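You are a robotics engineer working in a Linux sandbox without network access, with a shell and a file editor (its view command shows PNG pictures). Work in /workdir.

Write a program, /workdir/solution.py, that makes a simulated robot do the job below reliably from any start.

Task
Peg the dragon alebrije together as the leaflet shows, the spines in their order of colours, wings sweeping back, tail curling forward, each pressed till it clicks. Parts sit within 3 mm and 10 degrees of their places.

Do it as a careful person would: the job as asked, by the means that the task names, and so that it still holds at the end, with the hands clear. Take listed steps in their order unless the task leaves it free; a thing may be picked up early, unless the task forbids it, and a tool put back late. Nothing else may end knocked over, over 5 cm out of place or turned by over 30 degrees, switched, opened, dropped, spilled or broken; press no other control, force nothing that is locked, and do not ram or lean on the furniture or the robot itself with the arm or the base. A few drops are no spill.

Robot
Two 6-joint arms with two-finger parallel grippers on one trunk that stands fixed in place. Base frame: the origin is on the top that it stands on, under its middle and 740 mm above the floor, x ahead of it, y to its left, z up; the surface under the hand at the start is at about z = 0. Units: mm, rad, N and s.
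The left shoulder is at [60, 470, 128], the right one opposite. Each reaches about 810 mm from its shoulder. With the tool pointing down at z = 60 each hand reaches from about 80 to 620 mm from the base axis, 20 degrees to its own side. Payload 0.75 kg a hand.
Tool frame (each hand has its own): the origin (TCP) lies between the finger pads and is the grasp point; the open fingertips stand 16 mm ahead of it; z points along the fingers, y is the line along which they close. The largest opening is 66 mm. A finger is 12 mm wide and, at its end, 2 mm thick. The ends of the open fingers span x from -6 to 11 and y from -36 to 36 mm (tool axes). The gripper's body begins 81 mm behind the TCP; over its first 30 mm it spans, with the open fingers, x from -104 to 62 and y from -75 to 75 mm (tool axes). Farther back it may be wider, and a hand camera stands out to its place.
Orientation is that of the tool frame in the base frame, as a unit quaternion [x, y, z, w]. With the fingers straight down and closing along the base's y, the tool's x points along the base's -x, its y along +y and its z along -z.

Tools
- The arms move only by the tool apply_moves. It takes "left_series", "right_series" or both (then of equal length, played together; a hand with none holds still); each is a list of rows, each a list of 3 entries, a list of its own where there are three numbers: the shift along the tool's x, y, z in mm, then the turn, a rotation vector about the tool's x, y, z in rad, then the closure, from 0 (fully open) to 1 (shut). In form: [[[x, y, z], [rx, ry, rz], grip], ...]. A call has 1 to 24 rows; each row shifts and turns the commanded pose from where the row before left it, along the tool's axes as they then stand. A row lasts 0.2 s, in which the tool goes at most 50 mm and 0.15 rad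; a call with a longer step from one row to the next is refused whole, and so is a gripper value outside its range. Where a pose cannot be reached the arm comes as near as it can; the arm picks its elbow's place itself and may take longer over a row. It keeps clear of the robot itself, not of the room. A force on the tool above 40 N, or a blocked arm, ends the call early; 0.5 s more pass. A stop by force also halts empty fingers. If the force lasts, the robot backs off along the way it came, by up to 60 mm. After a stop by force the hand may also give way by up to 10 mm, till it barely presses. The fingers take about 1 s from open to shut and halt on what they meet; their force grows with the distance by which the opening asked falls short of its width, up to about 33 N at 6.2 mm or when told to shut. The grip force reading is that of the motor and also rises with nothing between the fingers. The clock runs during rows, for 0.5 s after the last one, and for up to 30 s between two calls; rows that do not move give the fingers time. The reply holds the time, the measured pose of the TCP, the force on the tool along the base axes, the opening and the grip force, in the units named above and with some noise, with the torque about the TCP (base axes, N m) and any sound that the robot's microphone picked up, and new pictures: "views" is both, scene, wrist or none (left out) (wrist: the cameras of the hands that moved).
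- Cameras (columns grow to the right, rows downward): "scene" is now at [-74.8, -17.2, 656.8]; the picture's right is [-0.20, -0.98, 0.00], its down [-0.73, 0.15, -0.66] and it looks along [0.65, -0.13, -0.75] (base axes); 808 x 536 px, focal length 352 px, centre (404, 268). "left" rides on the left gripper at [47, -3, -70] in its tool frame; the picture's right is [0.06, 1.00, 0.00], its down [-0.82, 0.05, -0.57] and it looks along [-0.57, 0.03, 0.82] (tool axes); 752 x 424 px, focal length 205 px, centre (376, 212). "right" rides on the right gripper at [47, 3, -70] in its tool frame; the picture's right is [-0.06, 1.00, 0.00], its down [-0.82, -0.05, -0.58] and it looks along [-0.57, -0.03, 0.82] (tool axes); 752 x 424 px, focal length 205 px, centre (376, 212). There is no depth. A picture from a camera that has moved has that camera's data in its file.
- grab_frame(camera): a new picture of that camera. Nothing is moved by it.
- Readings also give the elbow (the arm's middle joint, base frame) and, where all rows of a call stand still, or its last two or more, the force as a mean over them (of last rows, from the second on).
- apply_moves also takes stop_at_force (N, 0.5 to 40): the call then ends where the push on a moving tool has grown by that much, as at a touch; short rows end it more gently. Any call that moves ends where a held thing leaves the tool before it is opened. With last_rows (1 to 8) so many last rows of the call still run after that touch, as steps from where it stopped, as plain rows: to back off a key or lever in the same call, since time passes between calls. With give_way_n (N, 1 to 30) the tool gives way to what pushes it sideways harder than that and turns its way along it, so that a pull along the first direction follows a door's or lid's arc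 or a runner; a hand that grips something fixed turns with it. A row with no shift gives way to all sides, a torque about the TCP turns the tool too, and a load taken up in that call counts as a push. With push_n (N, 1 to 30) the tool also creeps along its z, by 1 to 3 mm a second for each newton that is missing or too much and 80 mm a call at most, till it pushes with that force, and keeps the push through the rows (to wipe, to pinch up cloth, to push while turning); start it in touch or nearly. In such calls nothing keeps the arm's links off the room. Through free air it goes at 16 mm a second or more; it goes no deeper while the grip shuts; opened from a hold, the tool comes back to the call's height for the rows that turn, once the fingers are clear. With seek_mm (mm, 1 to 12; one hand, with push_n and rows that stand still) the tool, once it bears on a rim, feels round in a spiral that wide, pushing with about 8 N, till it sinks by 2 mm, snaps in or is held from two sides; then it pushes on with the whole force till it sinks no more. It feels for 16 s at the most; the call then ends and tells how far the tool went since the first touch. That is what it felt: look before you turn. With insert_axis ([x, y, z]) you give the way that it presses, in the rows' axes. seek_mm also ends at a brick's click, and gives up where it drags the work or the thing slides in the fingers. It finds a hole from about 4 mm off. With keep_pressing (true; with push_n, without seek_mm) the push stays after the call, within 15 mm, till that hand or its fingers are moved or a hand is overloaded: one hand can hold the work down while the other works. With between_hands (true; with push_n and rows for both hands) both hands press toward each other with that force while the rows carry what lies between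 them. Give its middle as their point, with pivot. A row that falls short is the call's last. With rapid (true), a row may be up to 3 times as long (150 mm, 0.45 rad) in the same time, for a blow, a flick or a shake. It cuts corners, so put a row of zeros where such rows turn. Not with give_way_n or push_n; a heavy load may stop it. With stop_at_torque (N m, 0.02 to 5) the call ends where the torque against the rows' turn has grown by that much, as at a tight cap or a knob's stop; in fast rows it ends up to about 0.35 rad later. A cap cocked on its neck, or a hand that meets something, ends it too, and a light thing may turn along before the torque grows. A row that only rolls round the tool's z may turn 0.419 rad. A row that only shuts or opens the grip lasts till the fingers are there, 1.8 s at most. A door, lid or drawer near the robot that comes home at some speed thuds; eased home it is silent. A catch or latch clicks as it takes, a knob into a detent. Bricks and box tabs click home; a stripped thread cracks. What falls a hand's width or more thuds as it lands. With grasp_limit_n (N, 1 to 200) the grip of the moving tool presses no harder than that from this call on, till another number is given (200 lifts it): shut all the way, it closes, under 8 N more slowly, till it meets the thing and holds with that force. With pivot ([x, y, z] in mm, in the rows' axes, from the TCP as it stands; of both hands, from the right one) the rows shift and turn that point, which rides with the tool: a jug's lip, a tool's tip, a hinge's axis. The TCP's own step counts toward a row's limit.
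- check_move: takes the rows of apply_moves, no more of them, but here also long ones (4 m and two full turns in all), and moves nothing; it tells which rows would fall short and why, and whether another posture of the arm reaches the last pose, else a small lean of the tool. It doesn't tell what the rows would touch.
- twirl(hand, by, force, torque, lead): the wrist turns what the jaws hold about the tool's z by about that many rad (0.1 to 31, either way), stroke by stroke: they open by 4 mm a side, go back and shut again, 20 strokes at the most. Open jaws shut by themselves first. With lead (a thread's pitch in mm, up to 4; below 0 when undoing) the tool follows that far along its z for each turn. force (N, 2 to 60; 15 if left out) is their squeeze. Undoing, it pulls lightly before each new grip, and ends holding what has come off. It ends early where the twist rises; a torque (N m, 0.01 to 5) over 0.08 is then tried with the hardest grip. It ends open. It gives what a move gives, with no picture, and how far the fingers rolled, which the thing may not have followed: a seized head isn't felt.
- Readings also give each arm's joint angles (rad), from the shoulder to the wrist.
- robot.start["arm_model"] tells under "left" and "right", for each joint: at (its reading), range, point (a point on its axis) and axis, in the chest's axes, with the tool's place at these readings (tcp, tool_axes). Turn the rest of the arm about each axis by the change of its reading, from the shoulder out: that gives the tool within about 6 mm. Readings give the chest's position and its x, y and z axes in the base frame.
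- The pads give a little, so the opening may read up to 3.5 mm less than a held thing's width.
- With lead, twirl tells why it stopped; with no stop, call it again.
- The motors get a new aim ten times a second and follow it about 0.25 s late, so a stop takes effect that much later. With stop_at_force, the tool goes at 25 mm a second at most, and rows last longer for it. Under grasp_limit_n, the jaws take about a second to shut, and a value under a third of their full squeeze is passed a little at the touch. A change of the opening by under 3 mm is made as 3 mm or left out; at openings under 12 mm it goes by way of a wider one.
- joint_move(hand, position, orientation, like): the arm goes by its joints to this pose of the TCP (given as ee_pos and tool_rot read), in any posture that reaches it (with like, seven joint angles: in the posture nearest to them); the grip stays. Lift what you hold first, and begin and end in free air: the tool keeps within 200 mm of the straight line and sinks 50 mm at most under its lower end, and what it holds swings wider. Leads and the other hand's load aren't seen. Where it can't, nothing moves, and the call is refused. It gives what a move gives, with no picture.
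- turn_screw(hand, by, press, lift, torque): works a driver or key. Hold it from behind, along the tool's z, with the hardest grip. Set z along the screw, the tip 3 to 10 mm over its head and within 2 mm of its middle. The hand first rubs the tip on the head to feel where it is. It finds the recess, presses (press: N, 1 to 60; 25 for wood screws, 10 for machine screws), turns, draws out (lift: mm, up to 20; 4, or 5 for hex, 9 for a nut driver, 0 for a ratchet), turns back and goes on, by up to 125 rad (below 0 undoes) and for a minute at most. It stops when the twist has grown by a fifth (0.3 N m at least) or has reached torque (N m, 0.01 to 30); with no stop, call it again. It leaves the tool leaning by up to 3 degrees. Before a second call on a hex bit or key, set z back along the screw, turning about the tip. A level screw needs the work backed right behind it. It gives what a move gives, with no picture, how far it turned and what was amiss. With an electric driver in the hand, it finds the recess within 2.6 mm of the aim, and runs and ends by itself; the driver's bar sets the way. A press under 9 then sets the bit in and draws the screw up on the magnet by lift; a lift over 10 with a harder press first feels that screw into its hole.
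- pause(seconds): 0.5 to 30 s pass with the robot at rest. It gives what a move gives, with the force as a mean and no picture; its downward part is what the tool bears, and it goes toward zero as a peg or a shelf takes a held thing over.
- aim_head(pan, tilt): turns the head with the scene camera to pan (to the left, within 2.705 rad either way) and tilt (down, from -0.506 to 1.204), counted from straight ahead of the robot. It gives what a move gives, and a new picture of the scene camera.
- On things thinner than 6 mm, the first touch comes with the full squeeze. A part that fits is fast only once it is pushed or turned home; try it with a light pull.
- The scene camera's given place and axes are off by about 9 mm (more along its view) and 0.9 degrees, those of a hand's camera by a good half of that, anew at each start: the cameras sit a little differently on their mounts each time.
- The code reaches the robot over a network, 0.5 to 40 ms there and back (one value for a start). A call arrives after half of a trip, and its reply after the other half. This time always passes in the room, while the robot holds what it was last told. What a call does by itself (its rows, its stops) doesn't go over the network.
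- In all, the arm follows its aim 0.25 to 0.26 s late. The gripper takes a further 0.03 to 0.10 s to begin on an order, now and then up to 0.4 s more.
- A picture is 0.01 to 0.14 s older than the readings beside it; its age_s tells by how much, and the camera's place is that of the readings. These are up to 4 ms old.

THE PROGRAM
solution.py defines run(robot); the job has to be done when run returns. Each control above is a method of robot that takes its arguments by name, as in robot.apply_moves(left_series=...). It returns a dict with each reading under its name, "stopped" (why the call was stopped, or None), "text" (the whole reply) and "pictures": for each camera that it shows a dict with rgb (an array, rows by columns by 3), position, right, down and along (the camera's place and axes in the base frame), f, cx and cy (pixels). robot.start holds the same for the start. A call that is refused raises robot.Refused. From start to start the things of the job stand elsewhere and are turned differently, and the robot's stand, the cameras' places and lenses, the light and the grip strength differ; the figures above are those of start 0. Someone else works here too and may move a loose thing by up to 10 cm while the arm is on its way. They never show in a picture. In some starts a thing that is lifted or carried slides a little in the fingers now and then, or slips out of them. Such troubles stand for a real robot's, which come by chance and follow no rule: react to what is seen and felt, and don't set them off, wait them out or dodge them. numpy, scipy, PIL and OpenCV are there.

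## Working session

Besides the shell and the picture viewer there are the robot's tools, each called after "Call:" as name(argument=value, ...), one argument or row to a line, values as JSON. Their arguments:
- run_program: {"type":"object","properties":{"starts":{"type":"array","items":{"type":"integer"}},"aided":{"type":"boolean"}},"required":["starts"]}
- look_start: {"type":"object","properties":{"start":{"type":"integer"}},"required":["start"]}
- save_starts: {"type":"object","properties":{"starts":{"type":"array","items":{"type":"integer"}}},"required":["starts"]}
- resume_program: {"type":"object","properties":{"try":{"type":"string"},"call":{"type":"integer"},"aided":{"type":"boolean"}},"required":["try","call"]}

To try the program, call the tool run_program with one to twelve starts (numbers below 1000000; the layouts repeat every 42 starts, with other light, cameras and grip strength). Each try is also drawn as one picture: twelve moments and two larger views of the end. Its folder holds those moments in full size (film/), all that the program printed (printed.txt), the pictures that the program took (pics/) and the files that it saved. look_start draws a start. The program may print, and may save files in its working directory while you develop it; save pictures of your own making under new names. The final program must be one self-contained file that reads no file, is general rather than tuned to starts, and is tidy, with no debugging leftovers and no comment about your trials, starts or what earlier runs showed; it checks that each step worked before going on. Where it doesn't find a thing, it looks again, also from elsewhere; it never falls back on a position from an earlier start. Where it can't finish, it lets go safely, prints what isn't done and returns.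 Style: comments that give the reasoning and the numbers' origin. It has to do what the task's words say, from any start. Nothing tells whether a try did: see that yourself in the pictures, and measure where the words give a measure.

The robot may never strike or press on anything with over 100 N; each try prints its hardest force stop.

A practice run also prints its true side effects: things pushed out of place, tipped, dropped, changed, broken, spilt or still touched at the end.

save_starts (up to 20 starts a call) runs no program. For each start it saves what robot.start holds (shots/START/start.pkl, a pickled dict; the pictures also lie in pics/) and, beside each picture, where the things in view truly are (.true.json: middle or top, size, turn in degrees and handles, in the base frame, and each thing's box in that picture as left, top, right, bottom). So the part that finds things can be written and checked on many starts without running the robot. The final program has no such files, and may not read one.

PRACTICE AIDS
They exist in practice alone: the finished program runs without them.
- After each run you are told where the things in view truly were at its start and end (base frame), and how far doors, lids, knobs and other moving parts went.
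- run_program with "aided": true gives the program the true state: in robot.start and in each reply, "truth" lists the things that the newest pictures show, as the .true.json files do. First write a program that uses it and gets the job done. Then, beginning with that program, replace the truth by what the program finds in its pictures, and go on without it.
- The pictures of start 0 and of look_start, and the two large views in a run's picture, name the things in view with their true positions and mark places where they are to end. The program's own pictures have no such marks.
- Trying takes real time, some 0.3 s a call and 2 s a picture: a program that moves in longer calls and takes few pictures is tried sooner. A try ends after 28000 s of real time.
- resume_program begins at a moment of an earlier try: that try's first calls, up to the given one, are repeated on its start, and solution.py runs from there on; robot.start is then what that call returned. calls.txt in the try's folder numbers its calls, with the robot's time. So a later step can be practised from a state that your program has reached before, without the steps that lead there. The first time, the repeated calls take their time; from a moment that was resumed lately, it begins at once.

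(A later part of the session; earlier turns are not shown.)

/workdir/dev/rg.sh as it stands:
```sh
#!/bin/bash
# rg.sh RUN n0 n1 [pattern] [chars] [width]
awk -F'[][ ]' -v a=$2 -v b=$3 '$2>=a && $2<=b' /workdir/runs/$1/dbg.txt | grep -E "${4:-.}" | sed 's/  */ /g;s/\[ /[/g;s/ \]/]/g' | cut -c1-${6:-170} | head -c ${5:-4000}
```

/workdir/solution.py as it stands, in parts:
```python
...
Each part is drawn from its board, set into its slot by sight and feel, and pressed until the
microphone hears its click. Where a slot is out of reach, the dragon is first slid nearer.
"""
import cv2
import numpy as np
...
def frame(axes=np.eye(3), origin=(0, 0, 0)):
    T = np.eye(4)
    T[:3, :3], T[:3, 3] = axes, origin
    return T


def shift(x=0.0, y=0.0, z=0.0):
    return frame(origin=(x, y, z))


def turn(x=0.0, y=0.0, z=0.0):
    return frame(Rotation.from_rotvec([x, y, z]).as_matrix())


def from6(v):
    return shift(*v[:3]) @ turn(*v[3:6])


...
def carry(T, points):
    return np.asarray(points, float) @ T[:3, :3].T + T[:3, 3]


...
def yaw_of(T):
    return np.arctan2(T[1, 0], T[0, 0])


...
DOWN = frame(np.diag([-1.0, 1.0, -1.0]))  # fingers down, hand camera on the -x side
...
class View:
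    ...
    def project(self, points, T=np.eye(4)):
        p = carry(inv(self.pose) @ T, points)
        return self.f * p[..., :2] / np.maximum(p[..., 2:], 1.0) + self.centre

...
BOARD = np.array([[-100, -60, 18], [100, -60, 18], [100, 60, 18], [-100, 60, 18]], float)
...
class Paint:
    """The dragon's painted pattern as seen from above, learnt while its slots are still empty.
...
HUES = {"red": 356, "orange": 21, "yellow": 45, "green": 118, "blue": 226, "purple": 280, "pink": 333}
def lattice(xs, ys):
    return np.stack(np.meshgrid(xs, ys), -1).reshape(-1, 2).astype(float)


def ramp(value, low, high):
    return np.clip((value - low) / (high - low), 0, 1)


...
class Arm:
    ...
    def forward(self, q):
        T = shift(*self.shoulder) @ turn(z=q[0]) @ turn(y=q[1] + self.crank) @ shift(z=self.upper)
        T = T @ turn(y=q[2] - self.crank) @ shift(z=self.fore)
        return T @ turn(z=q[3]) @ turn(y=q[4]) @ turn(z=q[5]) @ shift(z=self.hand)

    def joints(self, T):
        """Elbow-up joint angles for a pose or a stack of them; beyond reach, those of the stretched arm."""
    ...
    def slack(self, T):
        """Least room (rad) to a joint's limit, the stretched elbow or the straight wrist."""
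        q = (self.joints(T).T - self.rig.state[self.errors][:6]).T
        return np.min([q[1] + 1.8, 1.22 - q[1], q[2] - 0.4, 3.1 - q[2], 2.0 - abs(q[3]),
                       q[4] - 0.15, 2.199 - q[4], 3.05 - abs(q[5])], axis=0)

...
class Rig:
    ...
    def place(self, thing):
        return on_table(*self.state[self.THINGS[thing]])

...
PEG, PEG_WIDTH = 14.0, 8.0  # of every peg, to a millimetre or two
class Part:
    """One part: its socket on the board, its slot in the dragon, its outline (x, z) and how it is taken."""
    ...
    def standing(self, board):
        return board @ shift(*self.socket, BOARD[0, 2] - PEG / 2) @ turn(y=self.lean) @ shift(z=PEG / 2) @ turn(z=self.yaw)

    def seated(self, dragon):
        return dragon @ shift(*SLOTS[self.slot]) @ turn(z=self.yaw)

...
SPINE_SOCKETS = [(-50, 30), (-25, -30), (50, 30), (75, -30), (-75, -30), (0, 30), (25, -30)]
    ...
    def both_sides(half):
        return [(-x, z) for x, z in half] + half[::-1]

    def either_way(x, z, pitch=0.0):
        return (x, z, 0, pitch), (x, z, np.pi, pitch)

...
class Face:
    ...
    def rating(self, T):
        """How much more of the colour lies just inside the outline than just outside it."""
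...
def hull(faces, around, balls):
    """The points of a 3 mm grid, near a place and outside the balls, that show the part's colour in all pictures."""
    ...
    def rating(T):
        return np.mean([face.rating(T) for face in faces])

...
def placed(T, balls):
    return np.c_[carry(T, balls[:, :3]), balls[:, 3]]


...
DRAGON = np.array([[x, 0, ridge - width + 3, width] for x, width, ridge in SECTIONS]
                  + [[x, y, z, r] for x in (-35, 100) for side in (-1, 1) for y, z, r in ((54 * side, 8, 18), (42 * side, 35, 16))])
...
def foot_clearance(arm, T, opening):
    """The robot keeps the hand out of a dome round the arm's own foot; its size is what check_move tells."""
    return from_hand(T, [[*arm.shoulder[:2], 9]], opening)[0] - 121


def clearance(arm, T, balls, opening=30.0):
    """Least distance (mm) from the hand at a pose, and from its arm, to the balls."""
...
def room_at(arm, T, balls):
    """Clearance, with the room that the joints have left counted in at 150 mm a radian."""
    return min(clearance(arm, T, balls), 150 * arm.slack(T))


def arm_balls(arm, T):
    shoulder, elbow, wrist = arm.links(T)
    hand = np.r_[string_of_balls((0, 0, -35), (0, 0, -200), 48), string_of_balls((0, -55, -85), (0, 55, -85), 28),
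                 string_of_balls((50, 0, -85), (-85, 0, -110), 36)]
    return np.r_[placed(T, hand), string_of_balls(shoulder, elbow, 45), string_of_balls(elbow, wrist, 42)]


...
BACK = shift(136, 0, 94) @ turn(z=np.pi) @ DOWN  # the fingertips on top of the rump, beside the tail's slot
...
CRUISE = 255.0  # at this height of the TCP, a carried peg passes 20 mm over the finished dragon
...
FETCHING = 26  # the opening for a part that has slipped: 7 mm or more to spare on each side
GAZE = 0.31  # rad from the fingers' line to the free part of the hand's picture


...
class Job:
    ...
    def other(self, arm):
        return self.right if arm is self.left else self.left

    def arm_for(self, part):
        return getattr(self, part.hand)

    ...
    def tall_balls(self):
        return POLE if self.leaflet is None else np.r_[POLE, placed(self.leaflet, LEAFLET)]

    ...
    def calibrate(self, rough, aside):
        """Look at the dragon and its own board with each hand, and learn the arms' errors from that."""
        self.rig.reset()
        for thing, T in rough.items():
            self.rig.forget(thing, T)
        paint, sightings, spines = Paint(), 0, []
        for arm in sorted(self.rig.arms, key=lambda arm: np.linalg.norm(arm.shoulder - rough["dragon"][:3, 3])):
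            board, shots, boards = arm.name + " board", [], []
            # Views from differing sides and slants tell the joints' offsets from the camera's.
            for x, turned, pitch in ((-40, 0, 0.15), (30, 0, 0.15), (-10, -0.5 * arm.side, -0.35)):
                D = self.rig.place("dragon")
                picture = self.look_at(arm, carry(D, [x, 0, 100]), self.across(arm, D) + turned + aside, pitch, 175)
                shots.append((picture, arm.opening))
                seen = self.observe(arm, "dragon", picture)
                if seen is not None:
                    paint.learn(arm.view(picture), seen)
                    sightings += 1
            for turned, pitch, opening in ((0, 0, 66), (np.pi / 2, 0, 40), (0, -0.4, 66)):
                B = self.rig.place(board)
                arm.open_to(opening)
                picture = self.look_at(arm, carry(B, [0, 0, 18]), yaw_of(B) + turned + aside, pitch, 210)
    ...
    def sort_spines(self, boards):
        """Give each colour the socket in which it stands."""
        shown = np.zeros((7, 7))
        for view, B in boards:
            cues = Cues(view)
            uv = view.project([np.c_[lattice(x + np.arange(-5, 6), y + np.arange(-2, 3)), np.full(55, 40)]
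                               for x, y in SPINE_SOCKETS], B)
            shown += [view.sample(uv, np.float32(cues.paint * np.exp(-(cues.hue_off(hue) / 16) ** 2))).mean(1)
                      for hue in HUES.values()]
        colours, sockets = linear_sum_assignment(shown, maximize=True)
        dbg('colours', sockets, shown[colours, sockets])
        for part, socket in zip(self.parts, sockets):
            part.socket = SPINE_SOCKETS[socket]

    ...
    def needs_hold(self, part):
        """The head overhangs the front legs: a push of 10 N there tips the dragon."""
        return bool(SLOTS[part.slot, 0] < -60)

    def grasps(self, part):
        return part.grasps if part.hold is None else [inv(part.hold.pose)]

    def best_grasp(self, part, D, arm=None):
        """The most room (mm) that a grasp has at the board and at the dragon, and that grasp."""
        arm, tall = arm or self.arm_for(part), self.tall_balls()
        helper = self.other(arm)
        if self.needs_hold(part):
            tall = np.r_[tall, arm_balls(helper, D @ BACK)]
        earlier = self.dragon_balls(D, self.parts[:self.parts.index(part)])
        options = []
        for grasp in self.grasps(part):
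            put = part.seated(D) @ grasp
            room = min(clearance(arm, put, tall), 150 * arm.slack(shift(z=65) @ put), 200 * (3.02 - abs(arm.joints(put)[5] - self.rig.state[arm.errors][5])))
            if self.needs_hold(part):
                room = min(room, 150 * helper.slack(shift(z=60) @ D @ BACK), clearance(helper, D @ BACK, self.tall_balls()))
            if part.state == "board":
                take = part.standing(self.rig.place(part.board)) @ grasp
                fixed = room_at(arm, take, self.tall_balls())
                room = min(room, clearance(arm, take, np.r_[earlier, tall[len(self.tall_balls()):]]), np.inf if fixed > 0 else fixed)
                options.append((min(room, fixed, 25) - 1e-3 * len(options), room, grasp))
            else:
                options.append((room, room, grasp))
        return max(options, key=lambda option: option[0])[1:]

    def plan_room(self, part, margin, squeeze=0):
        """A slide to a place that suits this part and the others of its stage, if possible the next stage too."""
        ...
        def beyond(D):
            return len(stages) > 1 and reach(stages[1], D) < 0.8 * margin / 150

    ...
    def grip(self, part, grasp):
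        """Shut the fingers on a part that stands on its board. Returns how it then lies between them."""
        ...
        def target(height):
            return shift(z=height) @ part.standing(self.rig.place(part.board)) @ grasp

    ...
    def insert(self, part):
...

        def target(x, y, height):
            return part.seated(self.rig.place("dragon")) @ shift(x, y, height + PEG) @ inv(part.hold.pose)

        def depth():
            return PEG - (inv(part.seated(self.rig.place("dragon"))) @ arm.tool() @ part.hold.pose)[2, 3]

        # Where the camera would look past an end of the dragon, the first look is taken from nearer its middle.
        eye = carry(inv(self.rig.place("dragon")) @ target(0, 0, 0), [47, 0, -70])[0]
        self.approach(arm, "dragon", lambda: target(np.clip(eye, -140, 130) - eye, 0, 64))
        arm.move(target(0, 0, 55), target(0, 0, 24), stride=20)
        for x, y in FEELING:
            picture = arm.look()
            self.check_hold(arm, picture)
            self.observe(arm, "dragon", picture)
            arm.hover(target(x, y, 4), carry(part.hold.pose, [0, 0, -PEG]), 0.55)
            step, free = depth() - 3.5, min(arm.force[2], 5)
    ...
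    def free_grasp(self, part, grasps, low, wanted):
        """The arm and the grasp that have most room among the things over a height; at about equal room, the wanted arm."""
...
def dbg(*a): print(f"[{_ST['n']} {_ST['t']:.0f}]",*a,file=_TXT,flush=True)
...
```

```bash
cd /workdir && bash dev/rg.sh 091_start1047 460 900 'INJECT|after|held|PECK|fallen|hull|TROUBLE|=====|examined|peg|handed|lies|REPLY|seized' 7000 170
```

```text
[462 0] ===== tail board
[493 709] held 0.99 [0. 0.] [-0. -0. 0.] 10.8
[494 713] INJECT ('drop', 0.5, 200)
[495 715] REPLY None ['heard: thud']
[497 717] after 0.0 [('green tail', [230.0, -286.0, 6.0], 26.0, 90)]
[499 725] TROUBLE the tail has slipped out
[499 725] ===== tail lost
[501 731] fallen None 0.22 [248 -292 10]
[502 736] hull 2119 [253.29 -313.71 40.87]
[504 742] hull 824 [251.05 -300.29 17.12]
[505 746] hull 560 [254.29 -300.92 10.88]
[505 746] lies c[235. -281. 6.] off[6.7 -0.4 -2.4] tilt 91/90 yaw 27/26.0
[507 754] peg c[234. -282. 6.] off[5.8 -0.1 -1.7] tilt 91/90 yaw 26/26.0
[517 763] seized right 7.8 [-6.01 -6.4 21.78] [-2.03 5.6 0.39 -0.74 0.18 0.19]
[532 788] seized left 11.2 [6.48 -9.43 5.35] [1.66 -1.88 1.12 0.5 -0.49 -0.47]
[536 792] handed c[214. -12. 316.] off[2.7 -2.9 0.4] tilt 45/45 yaw 148/147.0 [1.61 0. -0.07 0. 0.49 0.]
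[539 803] held 0.98 [0. 0.] [0. -0. 0.] 11.2
[541 805] held 0.98 [0. 0.] [0. -0. 0.] 11.2
[553 815] PECK tail (0, 0) 4 [-2.62 2.14 4. 4.37 3.6 5.67 5.2 9.07 4.2]
[554 816] REPLY None ['heard: snap']
[559 822] ===== wing board
[568 839] INJECT ('swing', 20, 3)
[572 844] after 5.9 [('orange wing', [365.0, -293.0, 56.0], -69.0, 3), ('orange wing', [402.0, -278.0, 56.0], -70.0, 3)]
[576 848] REPLY stopped in row 5 (right hand): the held thing left the tool; the commanded pose is now the measured one ['stopped in row 5 (right hand): the held thing le
[576 848] TROUBLE the right arm was stopped (stopped in row 5 (right hand): the held thing left the tool; the commanded pose is now the measured one)
[576 848] ===== wing hand
[578 852] fallen None 0.55 [428 -256 10]
[579 857] hull 2395 [408.38 -261.15 43.37]
[580 862] hull 1564 [408.06 -259.06 38.59]
[581 866] hull 562 [408.85 -270.47 54.74]
[592 882] held 0.51 [0. 0.] [-0. -0. 0.] 5.9
[592 882] TROUBLE the wing has shifted in the fingers
[592 882] ===== wing hand
[596 895] examined c[198. -51. 274.] off[1.4 3.3 -1.8] tilt 55/56 yaw 25/23.0 [44.13 1.09 35.89 -0.71 -153.61 -0.51]
[601 910] peg c[252. -48. 272.] off[2.5 2.8 -3.4] tilt 50/50 yaw 34/33.0
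[612 920] seized left 7.8 [-2.09 4.42 -0.41] [-4.33 -1.4 7.71 -0.1 -0.68 0.59]
[627 950] seized right 5.9 [1.78 7.26 1.64] [-0.18 0.24 0.02 -0.43 0.31 -0.12]
[631 954] handed c[204. -52. 317.] off[-0.6 2.3 -1.6] tilt 44/43 yaw -30/-31.0 [0.64 -0. 1.21 0. 0.49 0.]
[634 965] held 0.86 [0. 0.] [0. -0. 0.] 5.9
[636 968] held 0.85 [0. 0.] [0. -0. 0.] 5.9
[645 975] PECK wing (0, 0) 5 [-3.62 -1.35 15.3]
[649 978] held 0.83 [-0.5 0.57] [-0.37 0.5 0.57] 5.9
[656 984] PECK wing (0, 0) 4 [-4. 4. 4. 5.58 3.3 7.89 4.3]
[659 989] REPLY None ['heard: snap']
[664 995] ===== wing board
[671 1005] INJECT ('swing', 25, 5)
[675 1010] after 5.9 [('orange wing', [364.0, -293.0, 56.0], -70.0, 3), ('orange wing', [200.0, -67.0, 125.0], 141.0, 0)]
[679 1014] held 0.59 [0. 0.] [0. -0. 0.] 5.9
[679 1014] TROUBLE the wing has shifted in the fingers
[679 1014] ===== wing hand
[683 1028] examined c[228. -50. 268.] off[1.8 4.3 -1.3] tilt 54/54 yaw 22/21.0 [8.92 0.95 36.84 -0.81 -156.74 -0.58]
[687 1040] peg c[231. -54. 264.] off[0.2 4.1 -4.7] tilt 54/54 yaw 7/6.0
[696 1048] seized left 7.8 [-0.51 1.03 2.82] [-0.79 -0.57 5.39 0.21 0.06 0.3]
[711 1082] seized right 5.9 [3.35 2.92 3.45] [0.47 1.08 1.04 -0.14 -0.01 -0.04]
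[715 1086] handed c[248. -26. 303.] off[2.1 2. -2.2] tilt 46/47 yaw 30/29.0 [-0.7 0. 2.94 -0. -0.15 0.]
[719 1103] held 0.11 [0. 0.] [0. 0. 0.] 5.9
[719 1103] TROUBLE the wing has shifted in the fingers
[719 1103] ===== wing hand
[723 1117] examined c[170. -60. 284.] off[-1.6 -0.2 -4.8] tilt 45/44 yaw -179/-179.0 [-2.24 -0.68 37.27 179.48 -0.69 5.59]
[727 1128] peg c[170. -60. 285.] off[-1.7 -0.9 -4.2] tilt 44/44 yaw -179/-179.0
[736 1136] seized left 7.8 [-1.44 3.63 1.06] [-3.38 -1.23 6.13 -0.13 -0.33 -0.44]
[748 1156] seized right 5.9 [0.69 0.99 2.08] [-0.54 -0.71 1.41 -0.35 -0.14 -0.23]
[752 1161] handed c[208. -12. 312.] off[1.7 -1.4 -0.6] tilt 45/45 yaw 135/134.0 [0.17 -0. 3.95 -0. -0.18 0.]
[754 1167] held 0.89 [0. 0.] [-0. -0. 0.] 5.9
[756 1170] held 0.89 [0. 0.] [-0. -0. 0.] 5.9
[775 1184] PECK wing (0, 0) 2 [-2.24 2.06 2.6 3.34 4.3 5.03 3.2 5.82 3.8 7.9 3.]
[779 1191] REPLY None ['heard: snap']
```

```bash
cd /workdir && cp -r src tmp/src_091 && cat dev/final.sh && bash dev/final.sh && wc -l solution.py && awk 'length>120 {print NR": "length}' solution.py | wc -l && awk 'length>124 {print NR": "$0}' solution.py; python - <<'E'
import ast,re,collections
s=open('/workdir/solution.py').read();t=ast.parse(s)
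words=collections.Counter(re.findall(r'\w+',s))
for n in ast.walk(t):
    if isinstance(n,(ast.FunctionDef,ast.ClassDef)) and words[n.name]<2: print('unused def',n.name)
    if isinstance(n,ast.FunctionDef):
        st={x.id for x in ast.walk(n) if isinstance(x,ast.Name) and isinstance(x.ctx,ast.Store)}|{a.arg for a in n.args.args}
        ld={x.id for x in ast.walk(n) if isinstance(x,ast.Name) and isinstance(x.ctx,ast.Load)}
        if st-ld-{'_','self'}: print(n.name,st-ld-{'_','self'})
st={x.attr for x in ast.walk(t) if isinstance(x,ast.Attribute) and isinstance(x.ctx,ast.Store)}
ld={x.attr for x in ast.walk(t) if isinstance(x,ast.Attribute) and isinstance(x.ctx,ast.Load)}
print('attrs',st-ld)
for n in t.body:
    if isinstance(n,ast.Assign):
        for x in ast.walk(n):
            if isinstance(x,ast.Name) and isinstance(x.ctx,ast.Store) and words[x.id]<2: print('const',x.id)
E
```

```text
#!/bin/bash
# final build: sources without the debug lines -> $1 (default solution.py)
cd /workdir; python3 - "${1:-solution.py}" <<'P'
import sys
parts=[open('src/'+f+'.py').read() for f in('a_geom','b_vision','b2_survey','c_rig','d_room','e_job')]
s='\n\n\n'.join(''.join(l for l in p.splitlines(True) if 'dbg(' not in l).strip('\n') for p in parts)+'\n'
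open(sys.argv[1],'w').write(s);compile(s,'x','exec');print(len(s.splitlines()),'lines, longest',max(map(len,s.splitlines())))
P
2206 lines, longest 157
2206 solution.py
37
587:         self.errors = slice(first, first + 15)  # in the filter: 6 joint offsets, the foot's tilt, the camera's mount and lens
928:     parts = [Part(f"{colour} spine", colour, "left", SPINE_SOCKETS[k], k, both_sides([(8.5, 0), (10.5, 0.3 * h), (7.5, 0.65 * h), (0.1, h)]),
937:     tail = [(-8, 0), (-6, 28), (19, 65), (19, 80), (10, 92), (5, 102), (12, 105), (22, 99), (36, 82), (36, 57), (10, 18), (8, 0)]
1082:             layers = [(self.map, 0, carry(lying, np.concatenate([self.rim + d * self.outward for d in offsets]))[:, :2], weight)
1121:         sunk = max(faces[0].part.thickness / 2 - 1 - carry(T @ from6(v * spread), faces[0].rim)[:, 2].min(), 0)  # into the table
1147:                   + [[x, y, z, r] for x in (-35, 100) for side in (-1, 1) for y, z, r in ((54 * side, 8, 18), (42 * side, 35, 16))])
1437:                 via.append(frame(arm.forward(q)[:3, :3], [*(arm.shoulder[:2] + radius * np.array([np.cos(q[0]), np.sin(q[0])])), CRUISE]))
1567:             room = min(clearance(arm, put, tall), 150 * arm.slack(shift(z=65) @ put), 200 * (3.02 - abs(arm.joints(put)[5] - self.rig.state[arm.errors][5])))
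1573:                 room = min(room, clearance(arm, take, np.r_[earlier, tall[len(self.tall_balls()):]]), np.inf if fixed > 0 else fixed)
1597:             return np.where(own > margin / 150, 600 * np.maximum(0.4 - own, 0), np.inf) + 500 * beyond(D)  # a bent arm is stiffer
1887:             top = part.seated(self.rig.place("dragon")) @ shift(part.top[0], 0, part.top[1]) @ turn(z=yaw_of(grasp @ DOWN)) @ DOWN
1889:             return frame(turn(lean * out[1], -lean * out[0])[:3, :3] @ top[:3, :3], top[:3, 3]) @ shift(-2.5, 0, -18 - height)
1952:         turns = np.array([turn(z=yaw) @ turn(y=lean) @ DOWN @ turn(z=roll) for yaw, roll in lattice(*[np.arange(0, 6.2, 0.26)] * 2)
2038:         spots = [shift(x, arm.side * y, 28) @ DOWN @ turn(x=0.5) for x, y in lattice(range(200, 481, 40), range(100, 471, 40))]
2051:         rims = [placed(p.standing(self.rig.place(p.board)) if p.state == "board" else p.seated(self.rig.place("dragon")), p.balls)
2055:         return Face(view, part, np.concatenate([self.tall_balls()] + known + [placed(self.rig.place("dragon"), DRAGON)] * afar))
unused def run
calibrate {'spines'}
sort_spines {'colours'}
attrs set()
```

```bash
cd /workdir && awk 'length>120 && length<=124 {print NR": "$0}' solution.py
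```

```text
443:                 pixels.append([ndimage.map_coordinates(uv[..., k], np.array(peak)[:, None], order=1)[0] for k in (0, 1)])
534:     teal, paint = (cv2.morphologyEx(np.float32(cue), cv2.MORPH_CLOSE, np.ones((7, 7))) for cue in (cues.teal, cues.paint))
614:         lean = np.arctan2(np.hypot(x, y), z) - np.arctan2(self.fore * np.sin(bend), self.upper + self.fore * np.cos(bend))
669:                 turned = self.forward(q0 + share * (q1 - q0)) if by_joints and share < 1 else start @ from6(share * direct)
903:         return board @ shift(*self.socket, BOARD[0, 2] - PEG / 2) @ turn(y=self.lean) @ shift(z=PEG / 2) @ turn(z=self.yaw)
933:                    12, [(0, 24, 0, 0)], 26, (0, 46), yaw=np.pi / 2) for socket, slot in (((25, -35), 8), ((75, -35), 7))]
998:         points = middle[:, None] + np.outer(np.linspace(-1, 1, 15), [0, 1.5 if self.round else part.thickness / 2 + 1, 0])
1016:         return np.float32(np.exp(-(off / (0.06 + 0.35 * np.linalg.norm(own))) ** 4) * ramp(bright / (beside + 1), 0.4, 0.9))
1056:         self.view, self.part, self.map = view, part, np.maximum(own, np.float32(0.3 * (1 - cues.lit)))  # fingers hide it
1310:     return shift(*(point - carry(T, np.array([47, 0, -70]) + distance * np.array([-np.sin(GAZE), 0, np.cos(GAZE)])))) @ T
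1458:             if arm.slack(T) > 0.08 and np.hypot(*(T[:2, 3] - arm.shoulder[:2])) > 150 and clearance(arm, T, balls, 66) > 30:
1519:         uv = before.project(balls[::3, None, :3] + np.pad(lattice(range(-12, 13, 3), range(-12, 13, 3)), ((0, 0), (0, 1))))
1569:                 room = min(room, 150 * helper.slack(shift(z=60) @ D @ BACK), clearance(helper, D @ BACK, self.tall_balls()))
1587:             slacks = [np.max([self.arm_for(p).slack(p.seated(D) @ shift(z=65) @ grasp) for grasp in self.grasps(p)], axis=0)
1606:         free = [arm for arm in self.rig.arms if not any(p.state == "hand" and self.arm_for(p) is arm for p in self.parts)]
1653:             legs = self.plan_room(part, 22) or room <= 8 and (self.plan_room(part, 16, 7) or self.plan_room(part, 11, 14))
1735:         """A hand cannot work right beside its arm's foot. Where a part stands there, draw its board outward by another."""
2058:         """A close look at a place, from two sides and from straight above: the hand, its pictures and the part's hull."""
2090:         """The arm and the grasp that have most room among the things over a height; at about equal room, the wanted arm."""
2095:             return min(foot_clearance(arm, grasp, FETCHING), *(room_at(arm, grasp @ shift(z=z), balls) for z in (0, -75)))
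2111:             arm, grasp = self.free_grasp(part, [over @ DOWN, over @ turn(z=np.pi) @ DOWN], height - 16, self.arm_for(part))
```

```bash
cd /workdir && python - <<'E'
import glob
src={f:open(f).read() for f in glob.glob('src/*.py')}
def sub(a,b):
    hit=[f for f,s in src.items() if a in s]; assert len(hit)==1 and src[hit[0]].count(a)==1,(a,hit); src[hit[0]]=src[hit[0]].replace(a,b)
sub('''microphone hears its click. Where a slot is out of reach, the dragon is first slid nearer.
''','''microphone hears its click. Where a slot is out of reach, the dragon is first slid nearer.
A part that has swung in the fingers or fallen is taken by its peg and handed over into a proper grip.
''')
sub('''        self.errors = slice(first, first + 15)  # in the filter: 6 joint offsets, the foot's tilt, the camera's mount and lens
''','''        # Its share of the filter: 6 joint offsets, the foot's tilt, the camera's mount and its lens.
        self.errors = slice(first, first + 15)
''')
sub('''    parts = [Part(f"{colour} spine", colour, "left", SPINE_SOCKETS[k], k, both_sides([(8.5, 0), (10.5, 0.3 * h), (7.5, 0.65 * h), (0.1, h)]),
                  8, either_way(0, 23), 24, (0, h))
             for k, (colour, h) in enumerate(zip(HUES, (34, 40, 45, 47, 45, 40, 34)))]
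''','''    def spine(height):
        return both_sides([(8.5, 0), (10.5, 0.3 * height), (7.5, 0.65 * height), (0.1, height)])

    parts = [Part(f"{colour} spine", colour, "left", SPINE_SOCKETS[k], k, spine(h), 8, either_way(0, 23), 24, (0, h))
             for k, (colour, h) in enumerate(zip(HUES, (34, 40, 45, 47, 45, 40, 34)))]
''')
sub('''                   12, [(0, 24, 0, 0)], 26, (0, 46), yaw=np.pi / 2) for socket, slot in (((25, -35), 8), ((75, -35), 7))]
''','''                   12, [(0, 24, 0, 0)], 26, (0, 46), yaw=np.pi / 2)
              for socket, slot in (((25, -35), 8), ((75, -35), 7))]
''')
sub('''    tail = [(-8, 0), (-6, 28), (19, 65), (19, 80), (10, 92), (5, 102), (12, 105), (22, 99), (36, 82), (36, 57), (10, 18), (8, 0)]
''','''    tail = [(-8, 0), (-6, 28), (19, 65), (19, 80), (10, 92), (5, 102),
            (12, 105), (22, 99), (36, 82), (36, 57), (10, 18), (8, 0)]
''')
sub('''            layers = [(self.map, 0, carry(lying, np.concatenate([self.rim + d * self.outward for d in offsets]))[:, :2], weight)
                      for offsets, weight in (((-2, -5), 1), ((3, 7), -1))]
''','''            inside, outside = (carry(lying, np.concatenate([self.rim + d * self.outward for d in offsets]))[:, :2]
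                               for offsets in ((-2, -5), (3, 7)))
            layers = [(self.map, 0, inside, 1), (self.map, 0, outside, -1)]
''')
sub('''        sunk = max(faces[0].part.thickness / 2 - 1 - carry(T @ from6(v * spread), faces[0].rim)[:, 2].min(), 0)  # into the table
        return 0.005 * v @ v + 0.05 * sunk - rating(T @ from6(v * spread))
''','''        pose = T @ from6(v * spread)
        in_table = max(faces[0].part.thickness / 2 - 1 - carry(pose, faces[0].rim)[:, 2].min(), 0)
        return 0.005 * v @ v + 0.05 * in_table - rating(pose)
''')
sub('''                  + [[x, y, z, r] for x in (-35, 100) for side in (-1, 1) for y, z, r in ((54 * side, 8, 18), (42 * side, 35, 16))])
''','''                  + [[x, side * y, z, radius] for x in (-35, 100) for side in (-1, 1)
                     for y, z, radius in ((54, 8, 18), (42, 35, 16))])  # feet and legs
''')
sub('''                via.append(frame(arm.forward(q)[:3, :3], [*(arm.shoulder[:2] + radius * np.array([np.cos(q[0]), np.sin(q[0])])), CRUISE]))
''','''                x, y = arm.shoulder[:2] + radius * np.array([np.cos(q[0]), np.sin(q[0])])
                via.append(frame(arm.forward(q)[:3, :3], (x, y, CRUISE)))
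''')
sub('''            room = min(clearance(arm, put, tall), 150 * arm.slack(shift(z=65) @ put), 200 * (3.02 - abs(arm.joints(put)[5] - self.rig.state[arm.errors][5])))
            if self.needs_hold(part):
                room = min(room, 150 * helper.slack(shift(z=60) @ D @ BACK), clearance(helper, D @ BACK, self.tall_balls()))
''','''            roll = arm.joints(put)[5] - self.rig.state[arm.errors][5]
            room = min(clearance(arm, put, tall), 150 * arm.slack(shift(z=65) @ put), 200 * (3.02 - abs(roll)))
            if self.needs_hold(part):
                room = min(room, 150 * helper.slack(shift(z=60) @ D @ BACK), clearance(helper, D @ BACK, fixed))
''')
sub('''        arm, tall = arm or self.arm_for(part), self.tall_balls()
        helper = self.other(arm)
        if self.needs_hold(part):
            tall = np.r_[tall, arm_balls(helper, D @ BACK)]
''','''        arm, fixed = arm or self.arm_for(part), self.tall_balls()
        helper = self.other(arm)
        helping = arm_balls(helper, D @ BACK) if self.needs_hold(part) else np.zeros((0, 4))
        tall = np.r_[fixed, helping]
''')
sub('''                fixed = room_at(arm, take, self.tall_balls())
                room = min(room, clearance(arm, take, np.r_[earlier, tall[len(self.tall_balls()):]]), np.inf if fixed > 0 else fixed)
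                options.append((min(room, fixed, 25) - 1e-3 * len(options), room, grasp))
''','''                given = room_at(arm, take, fixed)  # sliding the dragon does not change this, so any room will do
                room = min(room, clearance(arm, take, np.r_[earlier, helping]), np.inf if given > 0 else given)
                options.append((min(room, given, 25) - 1e-3 * len(options), room, grasp))
''')
sub('''            return np.where(own > margin / 150, 600 * np.maximum(0.4 - own, 0), np.inf) + 500 * beyond(D)  # a bent arm is stiffer
''','''            stretched = np.maximum(0.4 - own, 0)  # a bent arm is stiffer
            return np.where(own > margin / 150, 600 * stretched, np.inf) + 500 * beyond(D)
''')
sub('''            top = part.seated(self.rig.place("dragon")) @ shift(part.top[0], 0, part.top[1]) @ turn(z=yaw_of(grasp @ DOWN)) @ DOWN
            out = (top[:2, 3] - arm.shoulder[:2]) / np.linalg.norm(top[:2, 3] - arm.shoulder[:2])
            return frame(turn(lean * out[1], -lean * out[0])[:3, :3] @ top[:3, :3], top[:3, 3]) @ shift(-2.5, 0, -18 - height)
''','''            top = part.seated(self.rig.place("dragon")) @ shift(part.top[0], 0, part.top[1])
            out = (top[:2, 3] - arm.shoulder[:2]) / np.linalg.norm(top[:2, 3] - arm.shoulder[:2])
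            axes = turn(lean * out[1], -lean * out[0]) @ top @ turn(z=yaw_of(grasp @ DOWN)) @ DOWN
            return frame(axes[:3, :3], top[:3, 3]) @ shift(-2.5, 0, -18 - height)
''')
sub('''        turns = np.array([turn(z=yaw) @ turn(y=lean) @ DOWN @ turn(z=roll) for yaw, roll in lattice(*[np.arange(0, 6.2, 0.26)] * 2)
                          for lean in (0.5, 0.8, 1.1)])
''','''        turns = np.array([turn(z=yaw) @ turn(y=lean) @ DOWN @ turn(z=roll)
                          for yaw, roll in lattice(*[np.arange(0, 6.2, 0.26)] * 2) for lean in (0.5, 0.8, 1.1)])
''')
sub('''        spots = [shift(x, arm.side * y, 28) @ DOWN @ turn(x=0.5) for x, y in lattice(range(200, 481, 40), range(100, 471, 40))]
''','''        spots = [shift(x, arm.side * y, 28) @ DOWN @ turn(x=0.5)
                 for x, y in lattice(range(200, 481, 40), range(100, 471, 40))]
''')
sub('''        rims = [placed(p.standing(self.rig.place(p.board)) if p.state == "board" else p.seated(self.rig.place("dragon")), p.balls)
''','''        D = self.rig.place("dragon")
        rims = [placed(p.standing(self.rig.place(p.board)) if p.state == "board" else p.seated(D), p.balls)
''')
sub('''np.concatenate([self.tall_balls()] + known + [placed(self.rig.place("dragon"), DRAGON)] * afar))''','''np.concatenate([self.tall_balls()] + known + [placed(D, DRAGON)] * afar))''')
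sub('''        paint, sightings, spines = Paint(), 0, []''','''        paint, sightings = Paint(), 0''')
sub('''        colours, sockets = linear_sum_assignment(shown, maximize=True)
        dbg('colours', sockets, shown[colours, sockets])
''','''        sockets = linear_sum_assignment(shown, maximize=True)[1]
        dbg('colours', sockets, shown[range(7), sockets])
''')
sub('''                pixels.append([ndimage.map_coordinates(uv[..., k], np.array(peak)[:, None], order=1)[0] for k in (0, 1)])
''','''                pixels.append([ndimage.map_coordinates(uv[..., k], np.c_[peak], order=1)[0] for k in (0, 1)])
''')
sub('''    teal, paint = (cv2.morphologyEx(np.float32(cue), cv2.MORPH_CLOSE, np.ones((7, 7))) for cue in (cues.teal, cues.paint))
''','''    teal, paint = (cv2.morphologyEx(np.float32(cue), cv2.MORPH_CLOSE, np.ones((7, 7)))
                   for cue in (cues.teal, cues.paint))
''')
sub('''        lean = np.arctan2(np.hypot(x, y), z) - np.arctan2(self.fore * np.sin(bend), self.upper + self.fore * np.cos(bend))
''','''        at_shoulder = np.arctan2(self.fore * np.sin(bend), self.upper + self.fore * np.cos(bend))
        lean = np.arctan2(np.hypot(x, y), z) - at_shoulder
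''')
sub('''                turned = self.forward(q0 + share * (q1 - q0)) if by_joints and share < 1 else start @ from6(share * direct)
                return frame(turned[:3, :3], start[:3, 3] + share * way)
''','''                T = self.forward(q0 + share * (q1 - q0)) if by_joints and share < 1 else start @ from6(share * direct)
                return frame(T[:3, :3], start[:3, 3] + share * way)
''')
sub('''        return board @ shift(*self.socket, BOARD[0, 2] - PEG / 2) @ turn(y=self.lean) @ shift(z=PEG / 2) @ turn(z=self.yaw)
''','''        peg = board @ shift(*self.socket, BOARD[0, 2] - PEG / 2)
        return peg @ turn(y=self.lean) @ shift(z=PEG / 2) @ turn(z=self.yaw)
''')
sub('''        points = middle[:, None] + np.outer(np.linspace(-1, 1, 15), [0, 1.5 if self.round else part.thickness / 2 + 1, 0])
''','''        half_width = 1.5 if self.round else part.thickness / 2 + 1
        points = middle[:, None] + np.outer(np.linspace(-1, 1, 15), [0, half_width, 0])
''')
sub('''        return np.float32(np.exp(-(off / (0.06 + 0.35 * np.linalg.norm(own))) ** 4) * ramp(bright / (beside + 1), 0.4, 0.9))
''','''        allowed = 0.06 + 0.35 * np.linalg.norm(own)
        return np.float32(np.exp(-(off / allowed) ** 4) * ramp(bright / (beside + 1), 0.4, 0.9))
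''')
sub('''        self.view, self.part, self.map = view, part, np.maximum(own, np.float32(0.3 * (1 - cues.lit)))  # fingers hide it
''','''        self.view, self.part = view, part
        self.map = np.maximum(own, np.float32(0.3 * (1 - cues.lit)))  # the black fingers may hide it
''')
sub('''    return shift(*(point - carry(T, np.array([47, 0, -70]) + distance * np.array([-np.sin(GAZE), 0, np.cos(GAZE)])))) @ T
''','''    return shift(*point - carry(T, EYE + distance * np.array([-np.sin(GAZE), 0, np.cos(GAZE)]))) @ T
''')
sub('''GAZE = 0.31  # rad from the fingers' line to the free part of the hand's picture
''','''EYE = np.array([47, 0, -70])  # the hand camera's stated place in the tool frame
GAZE = 0.31  # rad from the fingers' line to the free part of the hand's picture
''')
sub('''target(0, 0, 0), [47, 0, -70])[0]''','''target(0, 0, 0), EYE)[0]''')
sub('''            if arm.slack(T) > 0.08 and np.hypot(*(T[:2, 3] - arm.shoulder[:2])) > 150 and clearance(arm, T, balls, 66) > 30:
''','''            out = np.hypot(*(T[:2, 3] - arm.shoulder[:2]))
            if arm.slack(T) > 0.08 and out > 150 and clearance(arm, T, balls, 66) > 30:
''')
sub('''        uv = before.project(balls[::3, None, :3] + np.pad(lattice(range(-12, 13, 3), range(-12, 13, 3)), ((0, 0), (0, 1))))
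''','''        patch = np.pad(lattice(range(-12, 13, 3), range(-12, 13, 3)), ((0, 0), (0, 1)))
        uv = before.project(balls[::3, None, :3] + patch)
''')
sub('''            slacks = [np.max([self.arm_for(p).slack(p.seated(D) @ shift(z=65) @ grasp) for grasp in self.grasps(p)], axis=0)
''','''            slacks = [np.max([self.arm_for(p).slack(p.seated(D) @ shift(z=65) @ g) for g in self.grasps(p)], axis=0)
''')
sub('''        free = [arm for arm in self.rig.arms if not any(p.state == "hand" and self.arm_for(p) is arm for p in self.parts)]
''','''        free = [arm for arm in self.rig.arms if not any(p.held and self.arm_for(p) is arm for p in self.parts)]
''')
sub('''            legs = self.plan_room(part, 22) or room <= 8 and (self.plan_room(part, 16, 7) or self.plan_room(part, 11, 14))
''','''            legs = self.plan_room(part, 22)
            if not legs and room <= 8:
                legs = self.plan_room(part, 16, 7) or self.plan_room(part, 11, 14)
''')
sub('''"""A hand cannot work right beside its arm's foot. Where a part stands there, draw its board outward by another."""''',
    '''"""A hand cannot work right beside its arm's foot. Where a part stands there, draw its board out by another."""''')
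sub('''"""A close look at a place, from two sides and from straight above: the hand, its pictures and the part's hull."""''',
    '''"""A close look at a place, from two sides and from above: the hand, its pictures and the part's hull."""''')
sub('''"""The arm and the grasp that have most room among the things over a height; at about equal room, the wanted arm."""''',
    '''"""The arm and grasp with most room among the things over a height; at about equal room, the wanted arm."""''')
sub('''            return min(foot_clearance(arm, grasp, FETCHING), *(room_at(arm, grasp @ shift(z=z), balls) for z in (0, -75)))
''','''            on_the_way = min(room_at(arm, grasp @ shift(z=z), balls) for z in (0, -75))
            return min(foot_clearance(arm, grasp, FETCHING), on_the_way)
''')
sub('''            arm, grasp = self.free_grasp(part, [over @ DOWN, over @ turn(z=np.pi) @ DOWN], height - 16, self.arm_for(part))
''','''            grasps = over @ DOWN, over @ turn(z=np.pi) @ DOWN
            arm, grasp = self.free_grasp(part, grasps, height - 16, self.arm_for(part))
''')
for f,s in src.items(): open(f,'w').write(s)
E
bash dev/final.sh; awk 'length>120 {print NR": "$0}' solution.py; grep -n -i -E 'dbg|trial|\brun [0-9]|start [0-9]|truth|pickle|open\(' solution.py; grep -n "SPINE_SOCKETS" solution.py
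```

```text
2234 lines, longest 120
922:SPINE_SOCKETS = [(-50, 30), (-25, -30), (50, 30), (75, -30), (-75, -30), (0, 30), (25, -30)]
936:    parts = [Part(f"{colour} spine", colour, "left", SPINE_SOCKETS[k], k, spine(h), 8, either_way(0, 23), 24, (0, h))
1527:                               for x, y in SPINE_SOCKETS], B)
1532:            part.socket = SPINE_SOCKETS[socket]
```

```bash
cd /workdir && cp solution.py tmp/solution_092.py && cp -r src tmp/src_092
```

```text
(no output)
```

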